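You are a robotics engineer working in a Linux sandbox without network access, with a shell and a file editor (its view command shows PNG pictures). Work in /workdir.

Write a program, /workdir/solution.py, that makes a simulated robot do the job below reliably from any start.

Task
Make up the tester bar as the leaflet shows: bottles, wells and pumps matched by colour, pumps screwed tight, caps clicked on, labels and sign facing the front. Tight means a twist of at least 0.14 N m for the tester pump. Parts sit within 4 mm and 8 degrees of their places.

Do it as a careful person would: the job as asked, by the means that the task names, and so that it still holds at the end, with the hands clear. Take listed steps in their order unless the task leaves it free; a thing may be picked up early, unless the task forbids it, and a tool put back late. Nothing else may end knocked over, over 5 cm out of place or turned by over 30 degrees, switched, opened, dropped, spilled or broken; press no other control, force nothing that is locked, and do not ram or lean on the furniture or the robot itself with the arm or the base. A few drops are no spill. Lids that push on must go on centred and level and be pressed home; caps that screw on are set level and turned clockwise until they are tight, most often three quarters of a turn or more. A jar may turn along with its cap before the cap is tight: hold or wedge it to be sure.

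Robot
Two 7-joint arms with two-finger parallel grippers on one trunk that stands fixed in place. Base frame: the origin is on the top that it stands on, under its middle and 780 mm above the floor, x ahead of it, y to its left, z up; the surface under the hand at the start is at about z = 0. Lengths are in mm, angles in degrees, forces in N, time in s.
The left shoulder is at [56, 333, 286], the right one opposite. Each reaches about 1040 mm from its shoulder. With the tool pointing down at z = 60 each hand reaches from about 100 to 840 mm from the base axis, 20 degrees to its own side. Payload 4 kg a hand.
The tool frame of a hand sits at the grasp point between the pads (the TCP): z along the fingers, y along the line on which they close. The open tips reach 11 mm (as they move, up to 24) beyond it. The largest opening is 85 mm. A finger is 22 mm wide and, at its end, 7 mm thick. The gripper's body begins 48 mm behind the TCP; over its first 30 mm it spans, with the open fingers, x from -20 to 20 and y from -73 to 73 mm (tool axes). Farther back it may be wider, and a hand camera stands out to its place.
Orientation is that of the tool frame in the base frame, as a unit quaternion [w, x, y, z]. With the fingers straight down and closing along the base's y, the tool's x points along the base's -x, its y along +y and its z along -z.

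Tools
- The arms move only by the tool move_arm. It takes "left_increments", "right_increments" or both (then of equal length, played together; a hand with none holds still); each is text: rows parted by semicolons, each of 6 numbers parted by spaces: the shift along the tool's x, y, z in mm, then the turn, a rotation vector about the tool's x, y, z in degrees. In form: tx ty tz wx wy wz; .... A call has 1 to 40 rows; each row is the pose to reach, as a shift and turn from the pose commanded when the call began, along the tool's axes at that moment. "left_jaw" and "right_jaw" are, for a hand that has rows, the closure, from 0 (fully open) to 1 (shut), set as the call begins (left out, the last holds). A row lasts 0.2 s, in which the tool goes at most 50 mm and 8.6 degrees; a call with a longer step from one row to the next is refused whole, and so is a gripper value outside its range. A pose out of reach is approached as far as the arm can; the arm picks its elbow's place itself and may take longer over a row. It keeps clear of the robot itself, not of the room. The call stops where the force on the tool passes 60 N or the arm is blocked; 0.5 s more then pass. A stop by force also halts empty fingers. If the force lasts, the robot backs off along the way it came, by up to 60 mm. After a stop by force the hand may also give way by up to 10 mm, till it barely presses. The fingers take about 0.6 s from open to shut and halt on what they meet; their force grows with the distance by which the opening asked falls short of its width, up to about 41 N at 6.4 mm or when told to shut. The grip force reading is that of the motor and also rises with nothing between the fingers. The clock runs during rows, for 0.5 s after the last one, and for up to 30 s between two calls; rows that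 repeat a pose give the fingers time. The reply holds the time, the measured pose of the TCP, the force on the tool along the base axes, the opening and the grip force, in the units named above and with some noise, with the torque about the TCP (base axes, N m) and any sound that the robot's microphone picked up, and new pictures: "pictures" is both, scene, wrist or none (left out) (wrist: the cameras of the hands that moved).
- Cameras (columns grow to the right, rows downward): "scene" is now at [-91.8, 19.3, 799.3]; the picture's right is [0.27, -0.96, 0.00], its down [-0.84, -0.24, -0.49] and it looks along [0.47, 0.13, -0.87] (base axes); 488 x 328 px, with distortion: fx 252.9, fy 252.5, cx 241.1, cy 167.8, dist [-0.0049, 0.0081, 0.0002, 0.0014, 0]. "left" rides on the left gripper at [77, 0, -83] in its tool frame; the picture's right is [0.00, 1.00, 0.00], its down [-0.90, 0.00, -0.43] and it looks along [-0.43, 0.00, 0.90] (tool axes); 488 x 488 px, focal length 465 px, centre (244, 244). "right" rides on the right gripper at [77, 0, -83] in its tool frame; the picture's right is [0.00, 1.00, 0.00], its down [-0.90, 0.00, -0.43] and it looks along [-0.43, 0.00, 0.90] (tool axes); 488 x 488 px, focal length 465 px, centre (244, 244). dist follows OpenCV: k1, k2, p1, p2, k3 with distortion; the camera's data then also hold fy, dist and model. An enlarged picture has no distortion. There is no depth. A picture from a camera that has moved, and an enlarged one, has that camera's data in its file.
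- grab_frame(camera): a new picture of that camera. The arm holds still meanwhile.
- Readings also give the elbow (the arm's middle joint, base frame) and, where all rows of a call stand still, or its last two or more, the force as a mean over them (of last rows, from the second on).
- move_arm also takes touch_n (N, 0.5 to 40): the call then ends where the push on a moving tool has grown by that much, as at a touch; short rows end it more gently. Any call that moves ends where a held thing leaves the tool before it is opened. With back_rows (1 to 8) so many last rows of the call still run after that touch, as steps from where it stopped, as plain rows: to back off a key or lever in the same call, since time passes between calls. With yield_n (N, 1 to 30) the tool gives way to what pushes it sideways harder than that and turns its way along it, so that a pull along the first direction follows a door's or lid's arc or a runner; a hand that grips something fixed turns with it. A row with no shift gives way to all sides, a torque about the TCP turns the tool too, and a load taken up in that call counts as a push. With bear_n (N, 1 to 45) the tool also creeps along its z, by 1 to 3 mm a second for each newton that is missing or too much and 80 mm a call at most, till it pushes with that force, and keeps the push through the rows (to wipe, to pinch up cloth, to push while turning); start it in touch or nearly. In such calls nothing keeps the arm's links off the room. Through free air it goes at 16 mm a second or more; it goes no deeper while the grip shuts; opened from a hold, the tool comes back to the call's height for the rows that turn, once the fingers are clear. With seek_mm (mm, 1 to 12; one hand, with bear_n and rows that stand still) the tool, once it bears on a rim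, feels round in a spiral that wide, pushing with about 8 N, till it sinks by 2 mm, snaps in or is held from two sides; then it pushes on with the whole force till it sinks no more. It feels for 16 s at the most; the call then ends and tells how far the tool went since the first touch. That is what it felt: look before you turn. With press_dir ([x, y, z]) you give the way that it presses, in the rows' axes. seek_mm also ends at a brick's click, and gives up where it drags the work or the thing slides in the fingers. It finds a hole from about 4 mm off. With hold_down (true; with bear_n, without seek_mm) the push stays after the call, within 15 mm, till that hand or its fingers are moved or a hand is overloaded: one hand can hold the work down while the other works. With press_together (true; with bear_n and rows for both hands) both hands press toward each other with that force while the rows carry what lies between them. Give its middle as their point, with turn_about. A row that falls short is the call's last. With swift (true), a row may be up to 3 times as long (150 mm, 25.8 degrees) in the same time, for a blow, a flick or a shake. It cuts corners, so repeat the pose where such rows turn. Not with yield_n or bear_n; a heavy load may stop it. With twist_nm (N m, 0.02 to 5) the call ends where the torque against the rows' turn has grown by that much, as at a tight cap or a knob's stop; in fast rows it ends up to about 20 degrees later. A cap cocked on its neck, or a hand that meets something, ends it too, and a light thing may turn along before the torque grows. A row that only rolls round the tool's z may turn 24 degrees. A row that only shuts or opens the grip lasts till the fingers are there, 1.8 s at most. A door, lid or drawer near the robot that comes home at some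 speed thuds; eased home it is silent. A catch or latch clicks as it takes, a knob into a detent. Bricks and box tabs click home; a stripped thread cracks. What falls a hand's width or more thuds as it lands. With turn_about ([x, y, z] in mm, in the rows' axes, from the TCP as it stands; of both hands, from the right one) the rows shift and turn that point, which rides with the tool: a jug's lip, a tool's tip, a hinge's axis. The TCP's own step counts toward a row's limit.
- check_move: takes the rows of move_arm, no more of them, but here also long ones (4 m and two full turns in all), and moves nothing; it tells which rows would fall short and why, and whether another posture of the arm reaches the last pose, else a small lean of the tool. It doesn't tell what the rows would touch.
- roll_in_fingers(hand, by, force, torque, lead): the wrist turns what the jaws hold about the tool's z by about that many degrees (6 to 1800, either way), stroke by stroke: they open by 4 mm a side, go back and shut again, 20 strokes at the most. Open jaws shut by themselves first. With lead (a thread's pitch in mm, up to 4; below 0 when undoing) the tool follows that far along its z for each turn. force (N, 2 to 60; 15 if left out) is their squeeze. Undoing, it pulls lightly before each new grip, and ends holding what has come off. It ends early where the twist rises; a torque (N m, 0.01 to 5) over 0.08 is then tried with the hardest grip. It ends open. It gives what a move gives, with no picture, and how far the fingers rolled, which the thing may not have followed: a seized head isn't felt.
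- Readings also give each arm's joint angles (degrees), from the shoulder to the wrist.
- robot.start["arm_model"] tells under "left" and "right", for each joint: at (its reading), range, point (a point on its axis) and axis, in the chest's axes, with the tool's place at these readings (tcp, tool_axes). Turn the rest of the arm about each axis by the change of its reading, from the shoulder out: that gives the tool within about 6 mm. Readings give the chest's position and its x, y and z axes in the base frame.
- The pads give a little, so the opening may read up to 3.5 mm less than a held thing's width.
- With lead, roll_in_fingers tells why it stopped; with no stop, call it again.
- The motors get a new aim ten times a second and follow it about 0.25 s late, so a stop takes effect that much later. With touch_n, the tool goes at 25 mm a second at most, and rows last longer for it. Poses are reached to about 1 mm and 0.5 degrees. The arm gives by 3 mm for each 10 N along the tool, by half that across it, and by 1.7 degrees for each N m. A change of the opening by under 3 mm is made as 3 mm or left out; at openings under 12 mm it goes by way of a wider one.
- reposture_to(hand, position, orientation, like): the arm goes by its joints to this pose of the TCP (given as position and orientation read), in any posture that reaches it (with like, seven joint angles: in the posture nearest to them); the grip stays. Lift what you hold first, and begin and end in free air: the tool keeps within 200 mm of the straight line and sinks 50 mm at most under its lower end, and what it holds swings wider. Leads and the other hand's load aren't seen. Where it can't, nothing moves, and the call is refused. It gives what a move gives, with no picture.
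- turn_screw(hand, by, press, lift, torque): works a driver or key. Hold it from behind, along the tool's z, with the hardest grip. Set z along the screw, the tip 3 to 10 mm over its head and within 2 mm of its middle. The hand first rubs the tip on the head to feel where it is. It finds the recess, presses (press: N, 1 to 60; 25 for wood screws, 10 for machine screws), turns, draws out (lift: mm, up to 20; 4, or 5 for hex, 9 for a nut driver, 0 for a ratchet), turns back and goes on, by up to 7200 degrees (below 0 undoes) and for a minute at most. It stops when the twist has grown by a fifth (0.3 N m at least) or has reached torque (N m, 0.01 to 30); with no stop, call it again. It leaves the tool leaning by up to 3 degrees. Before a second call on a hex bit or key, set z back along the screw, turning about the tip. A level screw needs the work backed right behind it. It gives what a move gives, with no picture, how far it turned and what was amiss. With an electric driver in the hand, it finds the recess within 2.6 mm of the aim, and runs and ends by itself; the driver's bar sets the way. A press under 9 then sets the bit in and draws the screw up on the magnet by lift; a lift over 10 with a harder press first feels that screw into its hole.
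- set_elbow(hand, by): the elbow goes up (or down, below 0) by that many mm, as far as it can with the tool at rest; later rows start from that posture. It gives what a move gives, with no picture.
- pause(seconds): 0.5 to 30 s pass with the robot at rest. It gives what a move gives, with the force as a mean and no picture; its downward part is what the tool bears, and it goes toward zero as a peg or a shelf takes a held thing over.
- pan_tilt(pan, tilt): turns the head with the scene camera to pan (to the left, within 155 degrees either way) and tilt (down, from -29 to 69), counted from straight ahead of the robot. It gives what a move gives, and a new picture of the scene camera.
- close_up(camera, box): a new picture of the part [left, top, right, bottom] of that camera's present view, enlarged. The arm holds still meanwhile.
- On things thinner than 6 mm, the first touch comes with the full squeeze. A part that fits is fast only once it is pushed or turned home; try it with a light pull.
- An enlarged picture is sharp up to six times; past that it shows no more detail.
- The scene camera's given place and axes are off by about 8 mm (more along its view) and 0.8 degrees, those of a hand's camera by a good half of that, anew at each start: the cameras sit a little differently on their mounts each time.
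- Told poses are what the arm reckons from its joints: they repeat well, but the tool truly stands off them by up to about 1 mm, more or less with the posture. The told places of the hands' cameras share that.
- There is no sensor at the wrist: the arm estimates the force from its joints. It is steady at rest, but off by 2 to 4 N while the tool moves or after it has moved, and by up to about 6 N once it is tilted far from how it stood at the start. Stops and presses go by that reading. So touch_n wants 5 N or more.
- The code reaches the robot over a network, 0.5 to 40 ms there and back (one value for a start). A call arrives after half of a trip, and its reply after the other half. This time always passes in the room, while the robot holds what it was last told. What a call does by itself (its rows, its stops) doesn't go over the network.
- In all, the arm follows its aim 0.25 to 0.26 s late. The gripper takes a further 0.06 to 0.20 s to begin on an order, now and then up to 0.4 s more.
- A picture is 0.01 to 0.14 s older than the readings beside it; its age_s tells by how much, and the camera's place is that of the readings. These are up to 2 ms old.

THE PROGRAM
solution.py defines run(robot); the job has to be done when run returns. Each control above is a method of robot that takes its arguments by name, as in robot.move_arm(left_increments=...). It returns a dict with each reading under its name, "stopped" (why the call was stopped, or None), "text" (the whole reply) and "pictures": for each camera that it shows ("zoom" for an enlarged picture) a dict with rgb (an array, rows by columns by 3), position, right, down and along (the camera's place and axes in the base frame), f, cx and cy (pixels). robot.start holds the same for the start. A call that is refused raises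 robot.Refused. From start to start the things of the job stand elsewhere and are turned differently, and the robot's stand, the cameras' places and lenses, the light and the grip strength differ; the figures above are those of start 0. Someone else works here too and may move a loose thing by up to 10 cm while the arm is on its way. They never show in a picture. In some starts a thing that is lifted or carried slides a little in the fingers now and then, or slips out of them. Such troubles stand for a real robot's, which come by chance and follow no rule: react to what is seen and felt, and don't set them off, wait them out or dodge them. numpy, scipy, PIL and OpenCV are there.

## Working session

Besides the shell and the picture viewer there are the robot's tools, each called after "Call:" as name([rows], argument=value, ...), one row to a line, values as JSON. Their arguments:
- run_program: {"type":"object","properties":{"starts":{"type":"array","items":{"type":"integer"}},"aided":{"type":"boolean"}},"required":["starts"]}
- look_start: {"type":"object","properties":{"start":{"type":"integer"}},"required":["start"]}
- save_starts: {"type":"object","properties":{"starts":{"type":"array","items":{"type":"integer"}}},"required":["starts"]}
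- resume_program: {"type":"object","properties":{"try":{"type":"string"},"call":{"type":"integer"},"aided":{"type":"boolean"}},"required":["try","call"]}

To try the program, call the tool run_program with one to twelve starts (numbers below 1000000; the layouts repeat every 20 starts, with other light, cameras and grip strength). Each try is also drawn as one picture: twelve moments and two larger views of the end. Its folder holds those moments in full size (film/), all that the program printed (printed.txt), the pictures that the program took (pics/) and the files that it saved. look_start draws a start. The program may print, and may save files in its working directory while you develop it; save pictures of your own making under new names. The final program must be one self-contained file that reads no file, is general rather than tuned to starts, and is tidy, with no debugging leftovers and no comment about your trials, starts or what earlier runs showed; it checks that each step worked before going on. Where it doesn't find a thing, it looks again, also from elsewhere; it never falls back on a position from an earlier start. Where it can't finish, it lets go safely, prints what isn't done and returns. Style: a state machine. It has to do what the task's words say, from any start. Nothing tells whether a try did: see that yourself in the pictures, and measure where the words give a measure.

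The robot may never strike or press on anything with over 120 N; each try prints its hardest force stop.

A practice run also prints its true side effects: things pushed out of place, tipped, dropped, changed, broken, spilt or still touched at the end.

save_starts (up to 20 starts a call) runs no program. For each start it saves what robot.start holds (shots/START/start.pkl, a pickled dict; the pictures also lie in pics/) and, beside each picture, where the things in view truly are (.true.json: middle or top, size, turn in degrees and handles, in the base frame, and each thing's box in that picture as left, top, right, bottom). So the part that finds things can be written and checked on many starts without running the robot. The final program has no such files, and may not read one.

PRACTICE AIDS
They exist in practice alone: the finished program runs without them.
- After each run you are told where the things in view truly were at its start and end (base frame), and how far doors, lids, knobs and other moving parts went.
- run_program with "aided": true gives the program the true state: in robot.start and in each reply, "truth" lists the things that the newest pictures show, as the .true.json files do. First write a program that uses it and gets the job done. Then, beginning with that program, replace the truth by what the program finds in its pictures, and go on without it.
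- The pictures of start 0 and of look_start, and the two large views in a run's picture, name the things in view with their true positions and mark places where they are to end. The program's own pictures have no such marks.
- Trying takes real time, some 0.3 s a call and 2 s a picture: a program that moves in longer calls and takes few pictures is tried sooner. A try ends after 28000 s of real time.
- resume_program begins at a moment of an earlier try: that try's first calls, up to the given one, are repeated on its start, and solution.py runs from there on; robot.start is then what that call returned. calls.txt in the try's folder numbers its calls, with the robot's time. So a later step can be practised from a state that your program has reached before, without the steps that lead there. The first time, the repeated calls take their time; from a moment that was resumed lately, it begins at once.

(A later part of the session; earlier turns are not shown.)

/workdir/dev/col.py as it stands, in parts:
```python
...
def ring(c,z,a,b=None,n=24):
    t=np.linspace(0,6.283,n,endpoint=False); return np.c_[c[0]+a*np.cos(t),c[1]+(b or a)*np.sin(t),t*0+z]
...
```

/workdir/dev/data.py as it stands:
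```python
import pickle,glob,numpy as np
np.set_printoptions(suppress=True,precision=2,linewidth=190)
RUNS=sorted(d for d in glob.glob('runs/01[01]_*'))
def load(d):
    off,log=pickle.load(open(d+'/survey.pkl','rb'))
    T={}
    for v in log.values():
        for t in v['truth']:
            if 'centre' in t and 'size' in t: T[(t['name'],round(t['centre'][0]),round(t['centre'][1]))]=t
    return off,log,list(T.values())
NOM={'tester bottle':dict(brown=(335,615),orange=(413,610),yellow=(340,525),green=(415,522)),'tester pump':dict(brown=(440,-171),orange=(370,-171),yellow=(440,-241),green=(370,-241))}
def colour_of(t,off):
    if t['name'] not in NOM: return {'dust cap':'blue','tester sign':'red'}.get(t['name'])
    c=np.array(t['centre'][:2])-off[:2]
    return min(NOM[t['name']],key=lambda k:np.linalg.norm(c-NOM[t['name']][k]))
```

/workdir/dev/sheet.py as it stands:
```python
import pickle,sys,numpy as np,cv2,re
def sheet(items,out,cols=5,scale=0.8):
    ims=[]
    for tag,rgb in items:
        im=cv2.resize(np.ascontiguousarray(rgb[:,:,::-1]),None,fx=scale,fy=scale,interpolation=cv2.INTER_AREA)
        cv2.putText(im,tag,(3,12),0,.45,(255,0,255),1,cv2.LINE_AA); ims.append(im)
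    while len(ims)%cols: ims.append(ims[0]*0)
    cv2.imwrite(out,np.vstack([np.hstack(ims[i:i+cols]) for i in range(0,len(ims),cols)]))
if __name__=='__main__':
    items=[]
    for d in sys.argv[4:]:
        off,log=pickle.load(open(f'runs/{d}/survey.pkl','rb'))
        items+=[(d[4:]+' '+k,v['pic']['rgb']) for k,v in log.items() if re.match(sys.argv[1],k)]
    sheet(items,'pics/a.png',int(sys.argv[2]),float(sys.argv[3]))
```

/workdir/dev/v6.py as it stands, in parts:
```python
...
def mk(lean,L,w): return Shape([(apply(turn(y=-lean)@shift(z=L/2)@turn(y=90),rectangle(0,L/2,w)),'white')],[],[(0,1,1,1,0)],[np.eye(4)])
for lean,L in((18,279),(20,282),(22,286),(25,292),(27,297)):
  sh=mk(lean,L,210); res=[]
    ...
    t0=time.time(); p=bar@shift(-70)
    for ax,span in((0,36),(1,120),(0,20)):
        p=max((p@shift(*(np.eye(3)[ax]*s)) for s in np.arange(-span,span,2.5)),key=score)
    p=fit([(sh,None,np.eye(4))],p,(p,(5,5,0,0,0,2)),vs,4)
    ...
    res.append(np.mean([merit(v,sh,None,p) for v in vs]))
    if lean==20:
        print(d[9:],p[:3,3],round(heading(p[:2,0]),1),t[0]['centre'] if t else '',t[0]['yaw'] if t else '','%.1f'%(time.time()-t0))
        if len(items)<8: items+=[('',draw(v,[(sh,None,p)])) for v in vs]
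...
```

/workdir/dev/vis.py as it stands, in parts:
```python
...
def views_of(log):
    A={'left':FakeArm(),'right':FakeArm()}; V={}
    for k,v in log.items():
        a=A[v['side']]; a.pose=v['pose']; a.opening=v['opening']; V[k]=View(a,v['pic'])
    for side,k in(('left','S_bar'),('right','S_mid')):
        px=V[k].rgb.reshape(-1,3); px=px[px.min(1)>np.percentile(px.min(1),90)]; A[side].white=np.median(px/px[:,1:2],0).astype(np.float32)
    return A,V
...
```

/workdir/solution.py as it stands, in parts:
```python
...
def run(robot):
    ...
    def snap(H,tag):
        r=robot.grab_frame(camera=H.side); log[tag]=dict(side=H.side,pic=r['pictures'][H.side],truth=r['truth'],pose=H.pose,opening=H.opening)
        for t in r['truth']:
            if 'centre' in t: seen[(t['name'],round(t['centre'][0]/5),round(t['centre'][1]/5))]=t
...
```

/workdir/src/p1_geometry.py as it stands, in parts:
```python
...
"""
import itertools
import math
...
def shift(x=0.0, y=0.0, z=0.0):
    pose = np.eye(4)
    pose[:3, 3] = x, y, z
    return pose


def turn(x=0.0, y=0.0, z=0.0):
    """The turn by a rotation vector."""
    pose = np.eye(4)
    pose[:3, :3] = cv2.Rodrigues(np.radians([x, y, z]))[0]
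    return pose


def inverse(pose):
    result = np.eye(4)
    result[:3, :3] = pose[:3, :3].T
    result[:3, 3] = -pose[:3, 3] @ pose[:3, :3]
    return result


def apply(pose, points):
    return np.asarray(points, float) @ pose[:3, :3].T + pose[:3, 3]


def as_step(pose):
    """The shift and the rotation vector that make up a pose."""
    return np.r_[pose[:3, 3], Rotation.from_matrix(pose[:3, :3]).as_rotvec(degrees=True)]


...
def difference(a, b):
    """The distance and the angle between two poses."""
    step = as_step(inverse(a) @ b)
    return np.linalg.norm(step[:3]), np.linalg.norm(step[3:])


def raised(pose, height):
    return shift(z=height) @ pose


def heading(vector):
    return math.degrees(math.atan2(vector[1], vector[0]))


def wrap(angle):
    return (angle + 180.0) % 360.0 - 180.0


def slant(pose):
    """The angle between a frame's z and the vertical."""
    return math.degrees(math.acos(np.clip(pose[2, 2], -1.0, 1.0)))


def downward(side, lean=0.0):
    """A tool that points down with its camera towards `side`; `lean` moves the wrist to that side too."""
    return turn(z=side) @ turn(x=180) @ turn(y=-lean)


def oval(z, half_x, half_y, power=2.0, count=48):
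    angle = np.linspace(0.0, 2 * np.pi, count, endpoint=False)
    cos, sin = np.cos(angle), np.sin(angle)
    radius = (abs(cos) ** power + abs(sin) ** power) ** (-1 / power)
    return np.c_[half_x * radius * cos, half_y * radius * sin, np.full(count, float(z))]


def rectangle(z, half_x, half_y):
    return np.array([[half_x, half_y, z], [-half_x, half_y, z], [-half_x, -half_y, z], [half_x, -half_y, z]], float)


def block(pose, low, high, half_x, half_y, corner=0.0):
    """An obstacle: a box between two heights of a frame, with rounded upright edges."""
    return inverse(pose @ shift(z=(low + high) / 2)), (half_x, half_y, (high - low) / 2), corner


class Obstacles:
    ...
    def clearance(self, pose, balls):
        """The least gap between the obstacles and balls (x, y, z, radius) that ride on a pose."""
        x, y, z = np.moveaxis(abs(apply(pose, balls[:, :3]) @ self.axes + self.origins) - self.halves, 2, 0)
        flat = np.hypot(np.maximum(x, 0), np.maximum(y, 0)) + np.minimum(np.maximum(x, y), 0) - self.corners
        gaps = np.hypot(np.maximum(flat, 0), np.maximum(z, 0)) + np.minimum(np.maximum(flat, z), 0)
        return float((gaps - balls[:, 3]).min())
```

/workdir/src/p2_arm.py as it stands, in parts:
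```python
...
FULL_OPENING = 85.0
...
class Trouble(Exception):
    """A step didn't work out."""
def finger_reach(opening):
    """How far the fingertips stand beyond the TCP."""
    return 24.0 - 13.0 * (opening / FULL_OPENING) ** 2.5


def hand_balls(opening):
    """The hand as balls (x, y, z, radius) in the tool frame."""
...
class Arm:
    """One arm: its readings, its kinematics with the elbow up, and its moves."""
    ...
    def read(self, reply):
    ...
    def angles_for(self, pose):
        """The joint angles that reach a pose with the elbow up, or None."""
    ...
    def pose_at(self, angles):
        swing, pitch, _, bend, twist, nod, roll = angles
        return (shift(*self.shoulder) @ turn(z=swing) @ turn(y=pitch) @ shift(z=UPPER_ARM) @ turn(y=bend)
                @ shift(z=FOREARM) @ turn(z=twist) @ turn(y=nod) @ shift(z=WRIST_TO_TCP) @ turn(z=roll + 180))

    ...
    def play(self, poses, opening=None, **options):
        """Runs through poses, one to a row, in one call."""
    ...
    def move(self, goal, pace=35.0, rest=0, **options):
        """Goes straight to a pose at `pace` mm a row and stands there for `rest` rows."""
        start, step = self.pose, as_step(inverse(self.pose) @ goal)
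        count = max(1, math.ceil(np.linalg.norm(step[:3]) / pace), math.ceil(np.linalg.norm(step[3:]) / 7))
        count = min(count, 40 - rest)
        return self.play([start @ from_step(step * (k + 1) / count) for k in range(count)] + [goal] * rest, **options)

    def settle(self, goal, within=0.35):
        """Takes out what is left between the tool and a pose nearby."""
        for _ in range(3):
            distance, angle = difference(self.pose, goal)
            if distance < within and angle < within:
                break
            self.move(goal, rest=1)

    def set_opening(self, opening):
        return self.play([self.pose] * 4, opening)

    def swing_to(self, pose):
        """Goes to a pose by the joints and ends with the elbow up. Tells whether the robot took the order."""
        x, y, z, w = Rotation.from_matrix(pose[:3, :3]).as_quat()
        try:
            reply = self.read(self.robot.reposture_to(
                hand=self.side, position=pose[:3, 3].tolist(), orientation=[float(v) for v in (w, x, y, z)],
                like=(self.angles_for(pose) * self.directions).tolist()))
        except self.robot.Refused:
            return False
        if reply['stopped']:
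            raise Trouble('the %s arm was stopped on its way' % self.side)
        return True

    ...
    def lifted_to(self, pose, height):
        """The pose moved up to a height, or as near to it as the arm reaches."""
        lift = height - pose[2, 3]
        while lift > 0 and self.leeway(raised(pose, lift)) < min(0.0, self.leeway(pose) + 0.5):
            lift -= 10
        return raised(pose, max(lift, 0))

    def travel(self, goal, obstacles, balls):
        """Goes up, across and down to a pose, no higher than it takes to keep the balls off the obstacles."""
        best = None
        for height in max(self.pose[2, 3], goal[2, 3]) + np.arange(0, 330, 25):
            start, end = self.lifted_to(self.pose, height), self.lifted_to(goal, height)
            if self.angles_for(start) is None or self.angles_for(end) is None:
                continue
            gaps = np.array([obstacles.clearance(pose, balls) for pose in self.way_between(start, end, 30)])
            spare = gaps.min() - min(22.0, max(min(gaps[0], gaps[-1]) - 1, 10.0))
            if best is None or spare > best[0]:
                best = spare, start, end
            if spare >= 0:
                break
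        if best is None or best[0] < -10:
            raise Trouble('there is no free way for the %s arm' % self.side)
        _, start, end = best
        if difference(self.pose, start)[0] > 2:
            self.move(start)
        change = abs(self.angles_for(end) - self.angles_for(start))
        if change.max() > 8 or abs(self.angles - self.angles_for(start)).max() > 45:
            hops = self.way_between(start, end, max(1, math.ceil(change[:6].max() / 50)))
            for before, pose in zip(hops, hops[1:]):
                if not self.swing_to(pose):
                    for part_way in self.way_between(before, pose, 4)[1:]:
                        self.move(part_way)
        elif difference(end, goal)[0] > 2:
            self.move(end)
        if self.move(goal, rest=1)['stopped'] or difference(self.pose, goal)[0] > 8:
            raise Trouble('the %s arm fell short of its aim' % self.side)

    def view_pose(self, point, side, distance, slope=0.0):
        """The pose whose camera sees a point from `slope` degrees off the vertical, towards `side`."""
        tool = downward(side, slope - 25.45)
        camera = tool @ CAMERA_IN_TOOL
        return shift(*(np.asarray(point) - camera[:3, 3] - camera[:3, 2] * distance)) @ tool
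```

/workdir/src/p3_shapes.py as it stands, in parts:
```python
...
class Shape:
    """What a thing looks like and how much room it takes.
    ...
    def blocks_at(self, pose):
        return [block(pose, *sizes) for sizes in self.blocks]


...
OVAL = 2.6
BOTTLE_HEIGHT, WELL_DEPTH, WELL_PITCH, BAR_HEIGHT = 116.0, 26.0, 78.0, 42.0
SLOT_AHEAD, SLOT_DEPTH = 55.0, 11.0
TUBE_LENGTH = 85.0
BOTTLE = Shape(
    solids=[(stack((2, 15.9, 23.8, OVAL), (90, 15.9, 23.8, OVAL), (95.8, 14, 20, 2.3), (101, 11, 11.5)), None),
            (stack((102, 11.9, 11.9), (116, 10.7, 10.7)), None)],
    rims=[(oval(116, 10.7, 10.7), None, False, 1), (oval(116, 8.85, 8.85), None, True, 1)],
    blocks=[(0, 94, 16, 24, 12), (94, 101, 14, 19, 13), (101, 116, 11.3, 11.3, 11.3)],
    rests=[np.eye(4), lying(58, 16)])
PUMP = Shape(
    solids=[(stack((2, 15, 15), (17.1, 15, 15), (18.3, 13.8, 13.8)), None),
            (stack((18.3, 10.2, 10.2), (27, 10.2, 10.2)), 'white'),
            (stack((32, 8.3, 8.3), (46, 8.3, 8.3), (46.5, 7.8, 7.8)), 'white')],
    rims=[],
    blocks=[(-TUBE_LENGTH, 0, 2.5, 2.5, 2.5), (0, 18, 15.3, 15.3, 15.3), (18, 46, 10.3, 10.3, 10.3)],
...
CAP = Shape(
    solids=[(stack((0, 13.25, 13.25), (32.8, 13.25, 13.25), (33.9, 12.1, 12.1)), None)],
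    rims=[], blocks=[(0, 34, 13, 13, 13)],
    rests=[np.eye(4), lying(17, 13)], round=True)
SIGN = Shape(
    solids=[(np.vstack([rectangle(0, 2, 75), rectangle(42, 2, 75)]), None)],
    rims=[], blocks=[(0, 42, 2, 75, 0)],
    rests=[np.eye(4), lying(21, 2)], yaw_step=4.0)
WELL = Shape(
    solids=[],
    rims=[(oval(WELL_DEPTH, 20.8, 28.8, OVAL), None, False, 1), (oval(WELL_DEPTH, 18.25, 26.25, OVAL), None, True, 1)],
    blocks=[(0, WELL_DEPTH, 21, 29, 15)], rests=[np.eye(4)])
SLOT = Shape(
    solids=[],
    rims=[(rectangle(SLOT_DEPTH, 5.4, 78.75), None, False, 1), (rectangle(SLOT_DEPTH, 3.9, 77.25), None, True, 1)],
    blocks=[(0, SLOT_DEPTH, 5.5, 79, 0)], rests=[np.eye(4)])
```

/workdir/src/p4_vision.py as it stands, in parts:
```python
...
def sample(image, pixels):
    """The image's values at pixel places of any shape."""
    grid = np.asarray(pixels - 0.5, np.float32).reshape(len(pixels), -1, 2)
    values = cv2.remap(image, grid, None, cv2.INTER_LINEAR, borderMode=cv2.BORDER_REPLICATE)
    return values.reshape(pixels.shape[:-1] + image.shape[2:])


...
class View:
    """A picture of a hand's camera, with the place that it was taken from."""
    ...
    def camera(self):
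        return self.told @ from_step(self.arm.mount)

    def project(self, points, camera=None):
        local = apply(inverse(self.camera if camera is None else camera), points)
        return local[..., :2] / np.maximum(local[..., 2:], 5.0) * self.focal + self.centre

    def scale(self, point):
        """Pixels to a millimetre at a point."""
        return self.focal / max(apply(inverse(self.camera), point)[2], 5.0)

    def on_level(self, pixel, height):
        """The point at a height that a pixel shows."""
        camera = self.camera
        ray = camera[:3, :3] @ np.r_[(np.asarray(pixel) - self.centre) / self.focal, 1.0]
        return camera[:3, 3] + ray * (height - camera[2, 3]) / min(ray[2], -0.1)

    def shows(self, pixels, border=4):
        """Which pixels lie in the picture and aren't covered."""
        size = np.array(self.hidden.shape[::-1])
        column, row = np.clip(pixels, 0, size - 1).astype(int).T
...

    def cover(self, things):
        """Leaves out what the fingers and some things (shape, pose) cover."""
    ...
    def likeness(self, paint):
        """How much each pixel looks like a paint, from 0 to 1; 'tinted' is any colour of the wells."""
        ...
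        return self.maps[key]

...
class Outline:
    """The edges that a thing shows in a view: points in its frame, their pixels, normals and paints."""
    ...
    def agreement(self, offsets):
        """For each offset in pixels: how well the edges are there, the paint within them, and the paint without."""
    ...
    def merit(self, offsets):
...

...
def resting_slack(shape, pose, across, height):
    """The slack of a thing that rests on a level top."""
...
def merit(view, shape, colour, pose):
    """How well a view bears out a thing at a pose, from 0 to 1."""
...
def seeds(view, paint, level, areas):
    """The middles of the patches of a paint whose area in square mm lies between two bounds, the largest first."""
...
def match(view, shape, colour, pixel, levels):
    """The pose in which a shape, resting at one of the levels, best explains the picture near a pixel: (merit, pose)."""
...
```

View /workdir/pics/a.png

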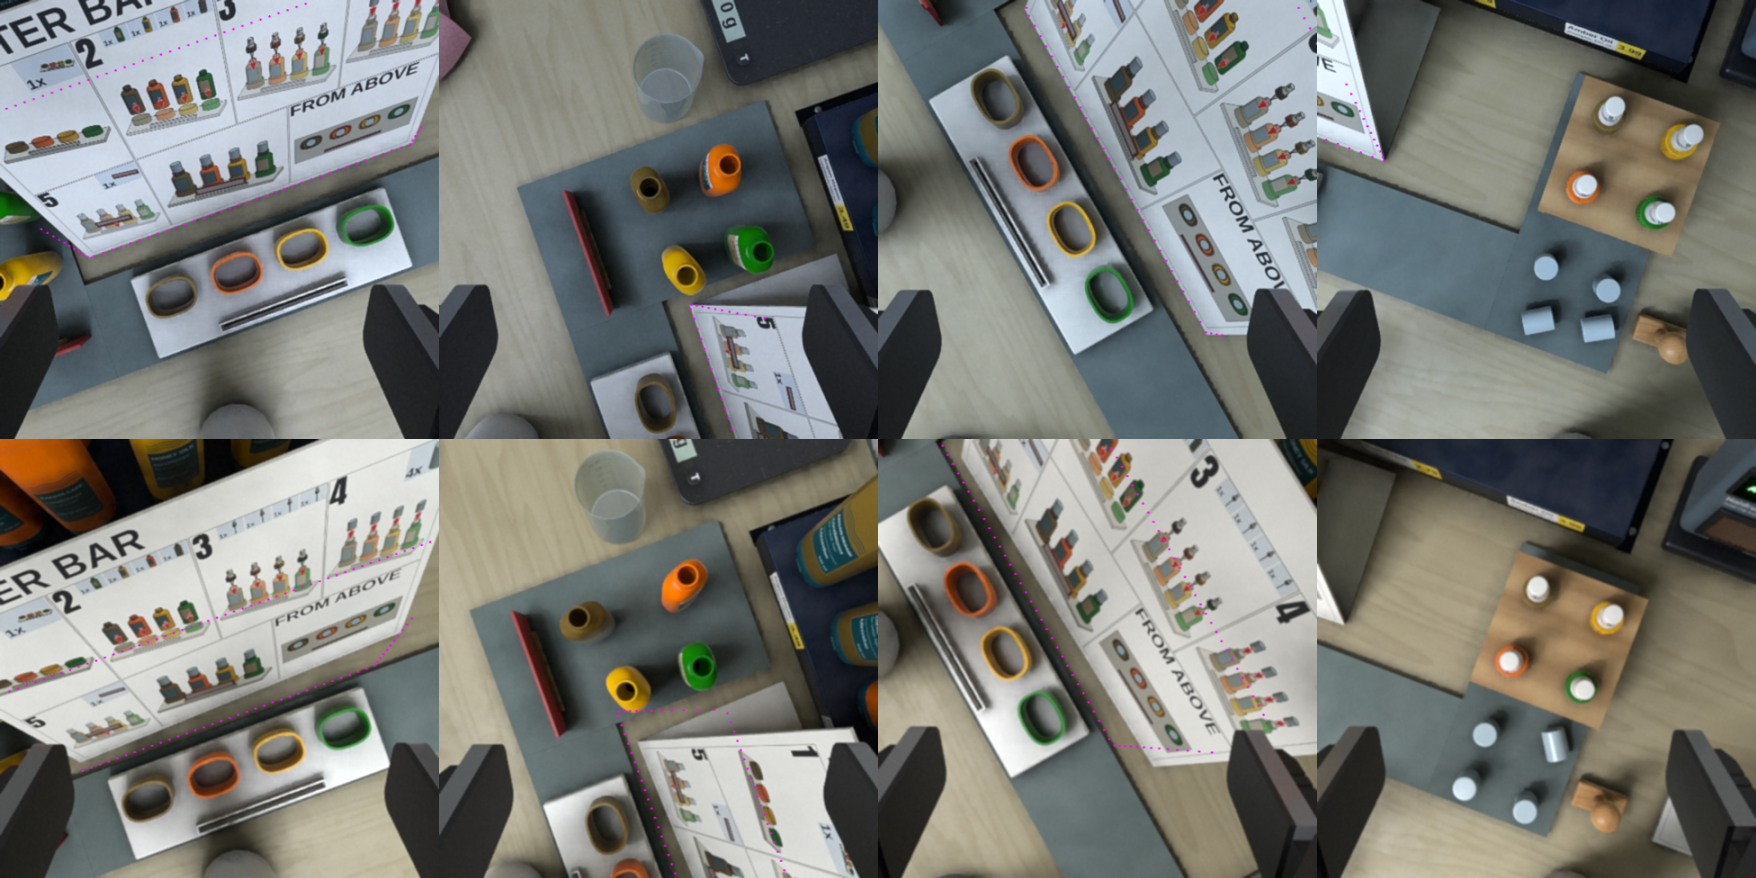

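```bash
cd /workdir && python3 - <<'E'
s=open('dev/v6.py').read()
s=s.replace("((18,279),(20,282),(22,286),(25,292),(27,297))","((33,316),(35,323),(37,331))").replace("lean==20","lean==35")
s=s.replace("""    for ax,span in((0,36),(1,120),(0,20)):
        p=max((p@shift(*(np.eye(3)[ax]*s)) for s in np.arange(-span,span,2.5)),key=score)""","""    p=max((p@shift(x)@turn(z=a) for x in np.arange(-50,36,3) for a in np.arange(-8,8.1,1)),key=score)
    p=max((p@shift(y=y) for y in np.arange(-120,120,2)),key=score)""")
s=s.replace("print(d[9:],p[:3,3],","print(d[9:],apply(p,[-96,0,0]),")
open('dev/v6.py','w').write(s)
E
python3 dev/v6.py
```

```text
33 [0.7  0.52 0.42 0.64 0.49 0.59 0.52]
start2 [429.57 215.34  -0.08] 179.3 [429.0, 211.0, 133.0] -91.0 0.6
start8 [374.11 247.48  -0.36] -177.9 [375.0, 252.0, 133.0] -88.0 0.6
start24 [411.64 253.41  -0.54] 177.7 [413.0, 256.0, 133.0] -92.0 0.6
start31 [421.23 254.79  -0.51] -178.1 [422.0, 259.0, 133.0] -88.0 0.6
start33 [428.67 256.57  -0.51] 177.1 [429.0, 259.0, 133.0] -93.0 0.6
start34 [362.27 226.55   0.08] 179.9 [363.0, 220.0, 133.0] -90.0 0.6
start39 [409.4  259.46  -0.43] 179.4 [410.0, 252.0, 133.0] -90.0 0.6
35 [0.65 0.49 0.43 0.63 0.54 0.6  0.5 ]
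37 [0.64 0.53 0.42 0.63 0.54 0.57 0.62]
```

```bash
cd /workdir && cat > dev/v7.py <<'E'
from vis import *
M=pickle.load(open('dev/mounts.pkl','rb')); items=[]
def mk(lean,L,w,z0): return Shape([(apply(shift(z=z0)@turn(y=-lean)@shift(z=L/2)@turn(y=90),rectangle(0,L/2,w)),'white')],[],[(0,1,1,1,0)],[np.eye(4)])
D=[]
for d in RUNS:
    off,log,T=load(d); A,V=views_of(log)
    for s in A: A[s].mount=M[d,s][0]
    t=[t for t in T if t['name']=='leaflet'][0]
    D.append(([V[k] for k in('S_bar','S_left','S_mid','S_right','S_leaf') if k in V],shift(*t['centre'][:2])@turn(z=t['yaw']-90)@shift(96)))
def score(x):
    sh=mk(*x[:4]); tot=0
    for vs,p in D:
        for v in vs:
            o=Outline(v,sh,None,p@shift(x[4]),8.0)
            if len(o.points): e,wi,wo=o.agreement(np.zeros((1,2))); tot+=(e+wi-wo)[0]*len(o.points)
    return tot
x=np.array([30,305,210,0,0.])
for it in range(3):
    for k,span in((0,6),(2,6),(1,24),(3,5),(4,5)):
        x=max((x+np.eye(5)[k]*s for s in np.linspace(-span,span,25)),key=score)
    print(x,score(x))
sh=mk(*x[:4])
print([round(np.mean([merit(v,sh,None,p@shift(x[4])) for v in vs]),2) for vs,p in D])
E
python3 dev/v7.py
```

```text
[ 30.   305.   211.    -0.42   0.83] 2311.2126861263046
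[ 30.   305.   211.     0.     0.83] 2328.8119052118113
[ 30.   305.   211.     0.     0.83] 2328.8119052118113
[np.float64(0.56), np.float64(0.51), np.float64(0.59), np.float64(0.6), np.float64(0.61), np.float64(0.55), np.float64(0.6)]
```

```bash
cd /workdir && cat >> src/p3_shapes.py <<'E'
LEAFLET_LEAN = turn(y=-30)
LEAFLET = Shape(
    solids=[(apply(LEAFLET_LEAN @ shift(z=152.5) @ turn(y=90), rectangle(0, 152.5, 211)), 'white')],
    rims=[], blocks=[(0, 305, 2, 211, 0)], rests=[np.eye(4)])


@dataclass(eq=False)
class Kind:
    """How a sort of part is found, held and put in its place."""
    name: str
    shape: Shape
    patch: tuple          # bounds for the area of its patch of paint in a picture
    grips: tuple          # (the camera's side, width between the pads, penalty)
    grip_height: float    # where on its axis the pads take it
    squeeze: float        # the opening asked falls short of the width by so much
    most_lean: float      # of the tool against its axis when it is put in
    seat: float           # the height of its foot over the well's floor once it is put in
    entry: float          # how far over that it meets the place's rim
    leftover: float       # the most that may be missing to the seat
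    face: np.ndarray = None   # points of the print on its front


ALL_ROUND = range(0, 360, 20)
BOTTLES = Kind('bottle', BOTTLE, (500, 7500), ((90, 32, 0), (270, 32, 0), (0, 48, 20), (180, 48, 20)), 81, 32, 53,
               0.0, WELL_DEPTH, 3.0, np.mgrid[15.5:16, -10:10:9j, 56:78:12j].reshape(3, -1).T)
PUMPS = Kind('pump', PUMP, (100, 1100), tuple((side, 30, 0) for side in ALL_ROUND), 11, 30, 53,
             107.0, 9 + TUBE_LENGTH, 4.5)
CAPS = Kind('cap', CAP, (250, 2500), tuple((side, 26.5, 0) for side in ALL_ROUND), 22, 4.5, 53, 119.0, 29.0, 5.5)
SIGNS = Kind('sign', SIGN, (250, 9000), ((90, 4, 0), (270, 4, 0)), 39, 4, 15,
             0.0, SLOT_DEPTH, 3.5, np.mgrid[2:3, -45:45:31j, 14:34:9j].reshape(3, -1).T)
STEPS = (BOTTLES, PUMPS, CAPS, SIGNS)
THREAD_PITCH, THREAD_TRAVEL = 3.2, 5.0


@dataclass(eq=False)
class Part:
    kind: Kind
    colour: str
    pose: np.ndarray = None     # None while it isn't known where it is
    last_seen: np.ndarray = None
    views: list = field(default_factory=list)   # those that show it at this pose
    oriented: bool = False      # its front or its open end has been made out
    loose: bool = True

    def __str__(self):
        return '%s %s' % (self.colour, self.kind.name)

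    @property
    def shape(self):
        return self.kind.shape

    @property
    def paint(self):
        return 'tinted' if self.kind is PUMPS else self.colour

    @property
    def pieces(self):
        return [(self.shape, self.paint, np.eye(4))]

    @property
    def middle(self):
        return apply(self.pose, self.shape.middle)

    def lose(self, where):
        self.pose, self.last_seen, self.views, self.oriented, self.loose = None, np.array(where), [], False, True
E
cat > src/p5_world.py <<'E'


# ---------------------------------------------------------------- what is where

MAT = 8.0
WELL_FLOOR = MAT + BAR_HEIGHT - WELL_DEPTH
RACK = MAT + TUBE_LENGTH + 5
SURE, PLAUSIBLE = 0.56, 0.45
# log(red / green) and log(green / blue) of the wells, in the order of COLOURS
WELL_CHROMA = np.array([[0.14, 0.3], [0.56, 0.5], [0.24, 0.8], [-0.6, 0.6]])


def well_place(index):
    return shift(y=(index - 1.5) * WELL_PITCH)


WELL_PIECES = [(WELL, 'tinted', well_place(index)) for index in range(4)]


def balance_white(view):
    """Takes the camera's cast from the lightest part of a view, which is the bar's board or the leaflet."""
    pixels = view.rgb[view.fingers == 0]
    pixels = pixels[pixels.max(1) < 250]
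    lightest = pixels[pixels.min(1) >= np.percentile(pixels.min(1), 90)]
    view.arm.white = np.median(lightest / lightest[:, 1:2], 0).astype(np.float32)


def find_bar(view):
    """The bar's pose from four wells in a row, or None. Its x points to the front, its origin is on the wells' floor."""
    matches = [match(view, WELL, 'tinted', pixel, [WELL_FLOOR])
               for pixel in seeds(view, 'tinted', WELL_FLOOR + WELL_DEPTH, (200, 3500))[:20]]
    wells = [pose[:3, 3] for quality, pose in matches if quality > PLAUSIBLE]
    best = (20.0, None)
    for left, right in itertools.permutations(wells, 2):
        misfit = abs(np.linalg.norm(left - right) - 3 * WELL_PITCH) / 2
        misfit += sum(min(np.linalg.norm(left + (right - left) * share - well) for well in wells) for share in (1 / 3, 2 / 3))
        if left[1] > right[1] and misfit < best[0]:
            best = misfit, shift(*(left + right) / 2) @ turn(z=heading(left - right) + 90)
    return best[1]


def well_colours(view, bar):
    rim = oval(WELL_DEPTH, 19.5, 27.5, OVAL)
    chroma = np.array([np.median(sample(view.chroma(), view.project(apply(bar @ well_place(index), rim))), 0)
                       for index in range(4)])
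    order = min(itertools.permutations(range(4)), key=lambda order: ((chroma - WELL_CHROMA[list(order)]) ** 2).sum())
    return [COLOURS[index] for index in order]


def collar_colour(views, pose):
    points = apply(pose, np.vstack([oval(18, 12.5, 12.5), oval(12, 14, 14)]))
    votes = {colour: sum(sample(view.likeness(colour), view.project(points)).mean() for view in views) for colour in COLOURS}
    votes['brown'] *= 0.6
    return max(votes, key=votes.get)


def print_evidence(view, part, pose):
    """From -1 for a plain face to 1 for a printed one, on the front of a part at a pose."""
    pixels = view.project(apply(pose, part.kind.face))
    pixels = pixels[view.shows(pixels)]
    if len(pixels) < 0.4 * len(part.kind.face):
        return 0.0
    return 1 - 2 * float(sample(view.likeness(part.colour), pixels).mean())


def hollow_evidence(view, pose):
    """From -1 for a closed end to 1 for an open one, at the foot of a cap at a pose: a wall's end shows as a ring."""
    rings = np.array([view.project(apply(pose, oval(0, radius, radius))) for radius in np.arange(9.0, 12.1, 0.25)])
    light = np.log(sample(view.rgb[..., 1], rings) + 8)
    steps = (light[4:] - light[:-4]).max(0)
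    return float(np.clip(np.median(steps) / 0.07 - 1, -1, 1))


def lowest(shape, pose):
    return min(apply(pose, corners)[:, 2].min() for corners, _ in shape.solids)


class World:
    """What is known of the bar, the parts and the things around them."""

    def __init__(self, arms):
        self.arms = arms
        self.bar, self.leaflet, self.colours = None, None, None
        self.parts = [Part(kind, colour) for kind in (BOTTLES, PUMPS) for colour in COLOURS]
        self.parts += [Part(CAPS, 'blue') for _ in range(4)] + [Part(SIGNS, 'red')]
        self.rack, self.clutter = [], []

    def known(self, without=None):
        return [part for part in self.parts if part.pose is not None and part is not without]

    def blocks(self, without=None, floor=MAT):
        blocks = [block(np.eye(4), -100, floor, 3000, 3000)] + self.rack
        blocks += [block(shift(*arm.shoulder[:2]), 0, 700, 52, 52, 52) for arm in self.arms]
        if self.bar is None:
            return blocks + [block(np.eye(4), 0, 275, 3000, 3000)]
        blocks += [block(self.bar @ shift(17), -30, 0, 51, 161), block(self.bar @ shift(-470, 0, -WELL_FLOOR), 0, 280, 200, 1500)]
        blocks += SLOT.blocks_at(self.bar @ shift(SLOT_AHEAD))
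        for _, _, place in WELL_PIECES:
            blocks += WELL.blocks_at(self.bar @ place)
        easel, width = (self.bar @ shift(-55, 0, -WELL_FLOOR), 330) if self.leaflet is None else (self.leaflet, 213)
        blocks += [block(easel @ LEAFLET_LEAN @ shift(-12), 0, 307, 14, width), block(easel @ shift(-165), 0, 266, 30, width),
                   block(easel @ shift(-110), 0, 60, 80, width)]
        for part in self.known(without):
            blocks += part.shape.blocks_at(part.pose)
        return blocks

    def locate_leaflet(self, views):
        """Seeks the leaflet behind the bar. Until it is found, a wide space there counts as taken."""
        def support(pose):
            outlines = [Outline(view, LEAFLET, None, pose, spacing=8.0) for view in views]
            return sum(len(outline.points) * np.dot([1, 1, -1], outline.agreement(np.zeros((1, 2))))[0]
                       for outline in outlines if len(outline.points))

        pose = self.bar @ shift(-70, 0, -WELL_FLOOR)
        pose = max((pose @ shift(x) @ turn(z=yaw) for x in range(-60, 36, 3) for yaw in range(-8, 9)), key=support)
        pose = max((pose @ shift(y=y) for y in range(-130, 130, 2)), key=support)
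        pose = fit([(LEAFLET, None, np.eye(4))], pose, (pose, (5, 5, 0, 0, 0, 2)), views, 4.0)
        if np.median([merit(view, LEAFLET, None, pose) for view in views]) > 0.4:
            self.leaflet = pose

    def note_clutter(self, view):
        """Coloured things that are no parts are kept clear of, where there is a choice."""
        self.hide_known(view)
        mask = cv2.morphologyEx(((view.likeness('tinted') > 0.5) & (view.hidden == 0)).astype(np.uint8),
                                cv2.MORPH_OPEN, np.ones((15, 15)))
        for contour in cv2.findContours(mask, cv2.RETR_EXTERNAL, cv2.CHAIN_APPROX_SIMPLE)[0]:
            corners = np.array([view.on_level(pixel, 45)[:2] for pixel in contour[:, 0]], np.float32)
            middle, size, angle = cv2.minAreaRect(corners)
            if size[0] * size[1] > 700:
                self.clutter.append(block(shift(*middle) @ turn(z=angle), 0, 80, size[0] / 2, size[1] / 2))

    def hide_known(self, view):
        things = [(part.shape, part.pose) for part in self.known()]
        view.cover(things + ([] if self.leaflet is None else [(LEAFLET, self.leaflet)]))

    def hide_nearer(self, view, point, without=()):
        """Leaves out of a view the parts that stand between the camera and a point."""
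        eye = view.camera[:3, 3]
        view.cover([(part.shape, part.pose) for part in self.known() if part not in without
                    and np.linalg.norm(part.middle - eye) < np.linalg.norm(point - eye) + 15])

    def in_sight(self, part, view):
        """Whether enough of a part's outline is in a view to judge it."""
        self.hide_nearer(view, part.middle, [part])
        if not view.shows(view.project(part.middle[None]), 30)[0]:
            return False
        shown = len(Outline(view, part.shape, part.paint, part.pose).points)
        view.hidden = np.zeros_like(view.hidden)
        whole = len(Outline(view, part.shape, part.paint, part.pose).points)
        self.hide_nearer(view, part.middle, [part])
        return shown > 0.6 * whole

    def refine(self, part, height_slack):
        """Fits a part to the views that show it; one that is near the mat or the table rests on it."""
        part.pose = fit(part.pieces, part.pose, resting_slack(part.shape, part.pose, 2, height_slack), part.views, 1.8)
        for level in (MAT, 0.0):
            gap = lowest(part.shape, part.pose) - level - lowest(part.shape, np.eye(4)) * (slant(part.pose) < 5)
            if abs(gap) < 4:
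                pose = raised(part.pose, -gap)
                part.pose = fit(part.pieces, pose, resting_slack(part.shape, pose, 3, 0), part.views, 1.5)
                break

    def confirm(self, part, view):
        """Whether a view shows a loose part about where it was; its pose is then brought up to date."""
        self.hide_nearer(view, part.middle, [part])
        pose = fit(part.pieces, part.pose, resting_slack(part.shape, part.pose, 4, 0), [view], 2.0, 6.0)
        if merit(view, part.shape, part.paint, pose) < PLAUSIBLE:
            return False
        distance, angle = difference(pose, part.pose)
        earlier = [old for old in part.views if old.arm is view.arm and distance < 2.5 and angle < 8]
        part.pose, part.views = pose, earlier[-2:] + [view]
        self.refine(part, 1.5 if earlier else 0)
        return True

    def candidates(self, kind, views):
        """What looks like a missing part of a kind in each of two views: (merit, part)."""
        colours = {part.colour for part in self.parts if part.kind is kind and part.pose is None}
        levels = [MAT] + [RACK] * (kind in (PUMPS, CAPS)) + [WELL_FLOOR + kind.seat] * (kind is PUMPS)
        found = []
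        for view, other in (views, views[::-1]):
            self.hide_known(view)
            starts = [(colour, pixel) for colour in sorted(colours)
                      for pixel in seeds(view, 'white' if kind is PUMPS else colour, levels[-1] / 2 + 30, kind.patch)[:8]]
            starts = starts[:len(starts) // len(colours)] if kind is PUMPS else starts
            view.hidden = other.hidden = None
            view.cover([]), other.cover([])
            for colour, pixel in starts:
                part = Part(kind, colour, views=list(views))
                quality, part.pose = match(view, part.shape, part.paint, pixel, levels)
                if quality < PLAUSIBLE or any(np.linalg.norm(part.middle - twin.middle) < 12 for _, twin in found):
                    continue
                ray = part.middle - view.camera[:3, 3]
                slid = [shift(*ray * rise / ray[2]) @ part.pose for rise in np.arange(-12, 26, 2.0)]
                part.pose = max(slid, key=lambda pose: Outline(other, part.shape, part.paint, pose).merit(np.zeros((1, 2)))[0])
                self.refine(part, 5)
                merits = [merit(each, part.shape, part.paint, part.pose) for each in views]
                if min(merits) > PLAUSIBLE and np.mean(merits) > SURE:
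                    part.colour = collar_colour(views, part.pose) if kind is PUMPS else colour
                    found.append((np.mean(merits), part))
        return found

    def identify(self, pairs):
        """Gives the missing parts the poses at which pairs of views show them."""
        for kind in STEPS:
            if all(part.pose is not None for part in self.parts if part.kind is kind):
                continue
            found = [entry for views in pairs for entry in self.candidates(kind, views)]
            for _, seen in sorted(found, key=lambda entry: -entry[0]):
                missing = [part for part in self.parts if part.pose is None and (part.kind, part.colour) == (kind, seen.colour)]
                if missing and all(np.linalg.norm(part.middle - seen.middle) > 15 for part in self.known()):
                    missing[0].pose, missing[0].views, missing[0].oriented = seen.pose, seen.views, False
                    if kind is PUMPS and slant(seen.pose) < 5 and abs(seen.pose[2, 3] - RACK) < 12:
                        self.rack.append(block(shift(*seen.pose[:2, 3]), 0, min(seen.pose[2, 3], RACK), 38, 38))
E
cat > src/p6_plan.py <<'E'


# ---------------------------------------------------------------- choosing grips

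LEANS = (0, 8, 15, 22, 30, 37, 45, 53, 60, 75, 90, 105, 120, 135, 150, 165, 180)
HOVER = 60.0
PICK_GAP, RELEASE_GAP = 16.0, 9.0
STROKE = 120.0


@dataclass
class Plan:
    cost: float
    arm: Arm
    hold: np.ndarray     # the tool in the part's frame
    width: float
    target: np.ndarray = None   # where the part goes
    final: bool = True          # False if it is only set down on the way


def hold_on(kind, side, lean):
    """The tool's pose in a part's frame. A leaning tool takes less of the pads, to keep their corners up."""
    return shift(z=kind.grip_height) @ downward(side, lean) @ shift(z=-(14 if lean == 0 else 16 if abs(lean) < 10 else 19))


class Planner:
    """Weighs poses of the hands against the arms' reach and the things around, with one part left out."""

    def __init__(self, world, active, part=None, failures=()):
        self.world, self.active, self.part, self.failures = world, active, part, failures
        floor = MAT if part is None or part.pose is None else min(MAT, lowest(part.shape, part.pose))
        self.solid = Obstacles(world.blocks(part, floor))
        self.doubtful = Obstacles(world.clutter) if world.clutter else None
        self.hands = {}

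    def cost_at(self, arm, tool, opening, lift=0.0):
        """What speaks against a pose that is reached from `lift` above; infinite if it can't be."""
        leeway = arm.leeway(tool)
        if leeway >= 0 and lift:
            leeway = min(leeway, arm.leeway(raised(tool, lift)))
        if leeway < 0:
            return math.inf
        if opening not in self.hands:
            balls = hand_balls(opening)
            self.hands[opening] = balls[balls[:, 2] > -15], balls[balls[:, 2] <= -15]
        tips, rest = self.hands[opening]
        tip_gap, gap = self.solid.clearance(tool, tips), self.solid.clearance(tool, rest)
        if tip_gap < 1.0 or gap < 2.5:
            return math.inf
        cost = 5 * math.exp(-tip_gap / 3) + 22 * math.exp(-gap / 7) + 6 * math.exp(-leeway / 3)
        if self.doubtful:
            cost += 25 * math.exp(-max(self.doubtful.clearance(tool, rest), -8) / 8)
        for failed_arm, pose in self.failures:
            distance, angle = difference(pose, tool)
            cost += 25 * (failed_arm is arm and distance < 25 and angle < 25)
        return cost

    def switch_cost(self, arm):
        return 0.0 if arm is self.active else 8.0

    def best_pose(self, options, opening):
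        """The best of (penalty, arm, pose) for an empty hand: (arm, pose)."""
        costs = [penalty + self.switch_cost(arm) + self.cost_at(arm, pose, opening) for penalty, arm, pose in options]
        if min(costs) == math.inf:
            raise Trouble('no hand gets there')
        return options[int(np.argmin(costs))][1:]

    def placing(self, arm, hold, width, targets, lift):
        """The best of the part's target poses for a hold: (cost, target)."""
        usable = [target for target in targets if slant(target @ hold) > 120]
        costs = [self.cost_at(arm, target @ hold, width + RELEASE_GAP, lift) for target in usable]
        return (min(costs), usable[int(np.argmin(costs))]) if usable else (math.inf, None)

    def transfer(self, pose, targets, final):
        """The best way for one hand to take the part from a pose to one of the targets, or None."""
        kind, best = self.part.kind, None
        lift = max(HOVER, kind.entry + 35) if final else HOVER
        pick_lift = TUBE_LENGTH + 30 if kind is PUMPS and slant(pose) < 45 else HOVER
        groups = [kind.grips] if kind.shape.round else [[grip] for grip in kind.grips]
        for size in LEANS:
            if final and (size > kind.most_lean or best and 0.4 * size > best.cost):
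                break
            for lean, arm, grips in itertools.product({size, -size}, self.world.arms, groups):
                picks = []
                for side, width, penalty in grips:
                    hold = hold_on(kind, side, lean)
                    tool = pose @ hold
                    if slant(tool) > 125 and abs(tool[2, 1]) < 0.15:
                        cost = penalty + 0.2 * (180 - slant(tool)) + self.cost_at(arm, tool, width + PICK_GAP, pick_lift)
                        picks.append(Plan(cost + self.switch_cost(arm), arm, hold, width, final=final))
                plan = min(picks, key=lambda pick: pick.cost, default=None)
                if plan is None or plan.cost >= (best.cost if best else math.inf):
                    continue
                cost, plan.target = self.placing(arm, plan.hold, plan.width, targets, lift)
                if cost < math.inf:
                    plan.cost += cost + 0.2 * (180 - slant(plan.target @ plan.hold))
                    best = plan if best is None or plan.cost < best.cost else best
        return best

    def resting_places(self):
        """Poses for setting the part down on the free mat beyond the bar's inner end, upright ones first."""
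        shape, bar = self.part.shape, self.world.bar
        spots = [apply(bar, [ahead, along, MAT - WELL_FLOOR]) for along in (280, 260, 300, 240, 320) for ahead in (15, 0, 35)]
        probe = np.array([[0, 0, 30.0, 0]])
        things = Obstacles(self.world.blocks(self.part, -100) + self.world.clutter)
        spot = max(spots, key=lambda place: min(things.clearance(shift(*place), probe), 95))
        rests = shape.rests[1:] if self.part.kind is PUMPS else shape.rests[:1] if self.part.kind is SIGNS else shape.rests
        poses = [shift(*spot) @ turn(z=heading(bar[:2, 0]) + yaw) @ rest for rest in rests for yaw in (0, 180, 90, 270, 45, 225)]
        return [pose for pose in poses if things.clearance(pose, shape.balls) > 8]

    def route(self, targets):
        """The next transfer that brings the part to one of the targets, by way of the mat if need be."""
        best = self.transfer(self.part.pose, targets, True)
        if best is not None and best.cost < 50:
            return best
        for place in self.resting_places():
            turned = [place @ turn(z=yaw) for yaw in ALL_ROUND] if self.part.shape.round else [place]
            onward = self.transfer(place, targets, True)
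            first = onward and self.transfer(self.part.pose, turned, False)
            if first:
                first.cost += onward.cost + 10
                return first if best is None or first.cost < best.cost else best
        return best

    def screwing(self, pose):
        """The arm and the hold from which a clockwise stroke about a pump's axis is free: (arm, hold)."""
        best = (math.inf, None, None)
        for size in LEANS[:5]:
            for lean, arm, side in itertools.product({size, -size}, self.world.arms, ALL_ROUND):
                hold = hold_on(PUMPS, side, lean)
                tools = [pose @ turn(z=-angle) @ hold for angle in np.linspace(0, STROKE, 7)]
                if 0.6 * size > best[0] or min(arm.leeway(raised(tool, -THREAD_TRAVEL)) for tool in tools) < 0:
                    continue
                rolls = [arm.angles_for(tool)[6] for tool in tools]
                if np.ptp(rolls) < 180:
                    cost = max(self.cost_at(arm, tool, 30 + PICK_GAP, HOVER) for tool in tools)
                    cost += 0.6 * size + self.switch_cost(arm) + abs(rolls[0] - arm.angles[6]) / 200
                    best = (cost, arm, hold) if cost < best[0] else best
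        if best[1] is None:
            raise Trouble('no hand can turn the pump')
        return best[1:]
E
cat > src/p7_job.py <<'E'


# ---------------------------------------------------------------- the job

class State(enum.Enum):
    START = enum.auto()
    SURVEY = enum.auto()
    CHOOSE = enum.auto()
    PICK = enum.auto()
    CARRY = enum.auto()
    SEAT = enum.auto()
    RELEASE = enum.auto()
    SCREW = enum.auto()
    PRESS = enum.auto()
    CHECK = enum.auto()
    RECOVER = enum.auto()
    REVIEW = enum.auto()
    FINISH = enum.auto()
    END = enum.auto()


@dataclass(eq=False)
class Task:
    """One part to be put in its place on the bar; `well` is None for the sign."""
    kind: Kind
    well: int = None
    part: Part = None      # once it is in its place
    done: bool = False
    troubles: int = 0


BAR_SPOTS = ((290, 230), (290, 0), (290, 450), (430, 230), (290, -230))
PART_SPOTS = ((320, -210), (320, 550), (250, 30), (220, 290), (250, -450), (200, 750), (470, -50), (80, 100), (80, -130),
              (470, -400), (470, 700))
POKES = ((0, 0), (0, 0), (1.2, 0), (-1.2, 0), (0, 1.2), (0, -1.2), (2.4, 0), (-2.4, 0))
MOST_TROUBLES = 7
TOUCH = 7.0
TIGHT_TWIST = 0.22


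class Job:
    def __init__(self, robot):
        self.robot = robot
        self.arms = [Arm(robot, 'right'), Arm(robot, 'left')]
        self.arm = self.arms[1]
        self.world = World(self.arms)
        self.bars = {}
        self.tasks = [Task(kind, well) for kind in STEPS[:3] for well in range(4)] + [Task(SIGNS)]
        self.task = self.part = self.plan = None
        self.holding = self.snapped = False
        self.failures, self.troubles, self.reviews, self.seatings = [], 0, 0, 0

    def run(self):
        state = State.START
        while state is not State.END:
            try:
                state = getattr(self, state.name.lower())()
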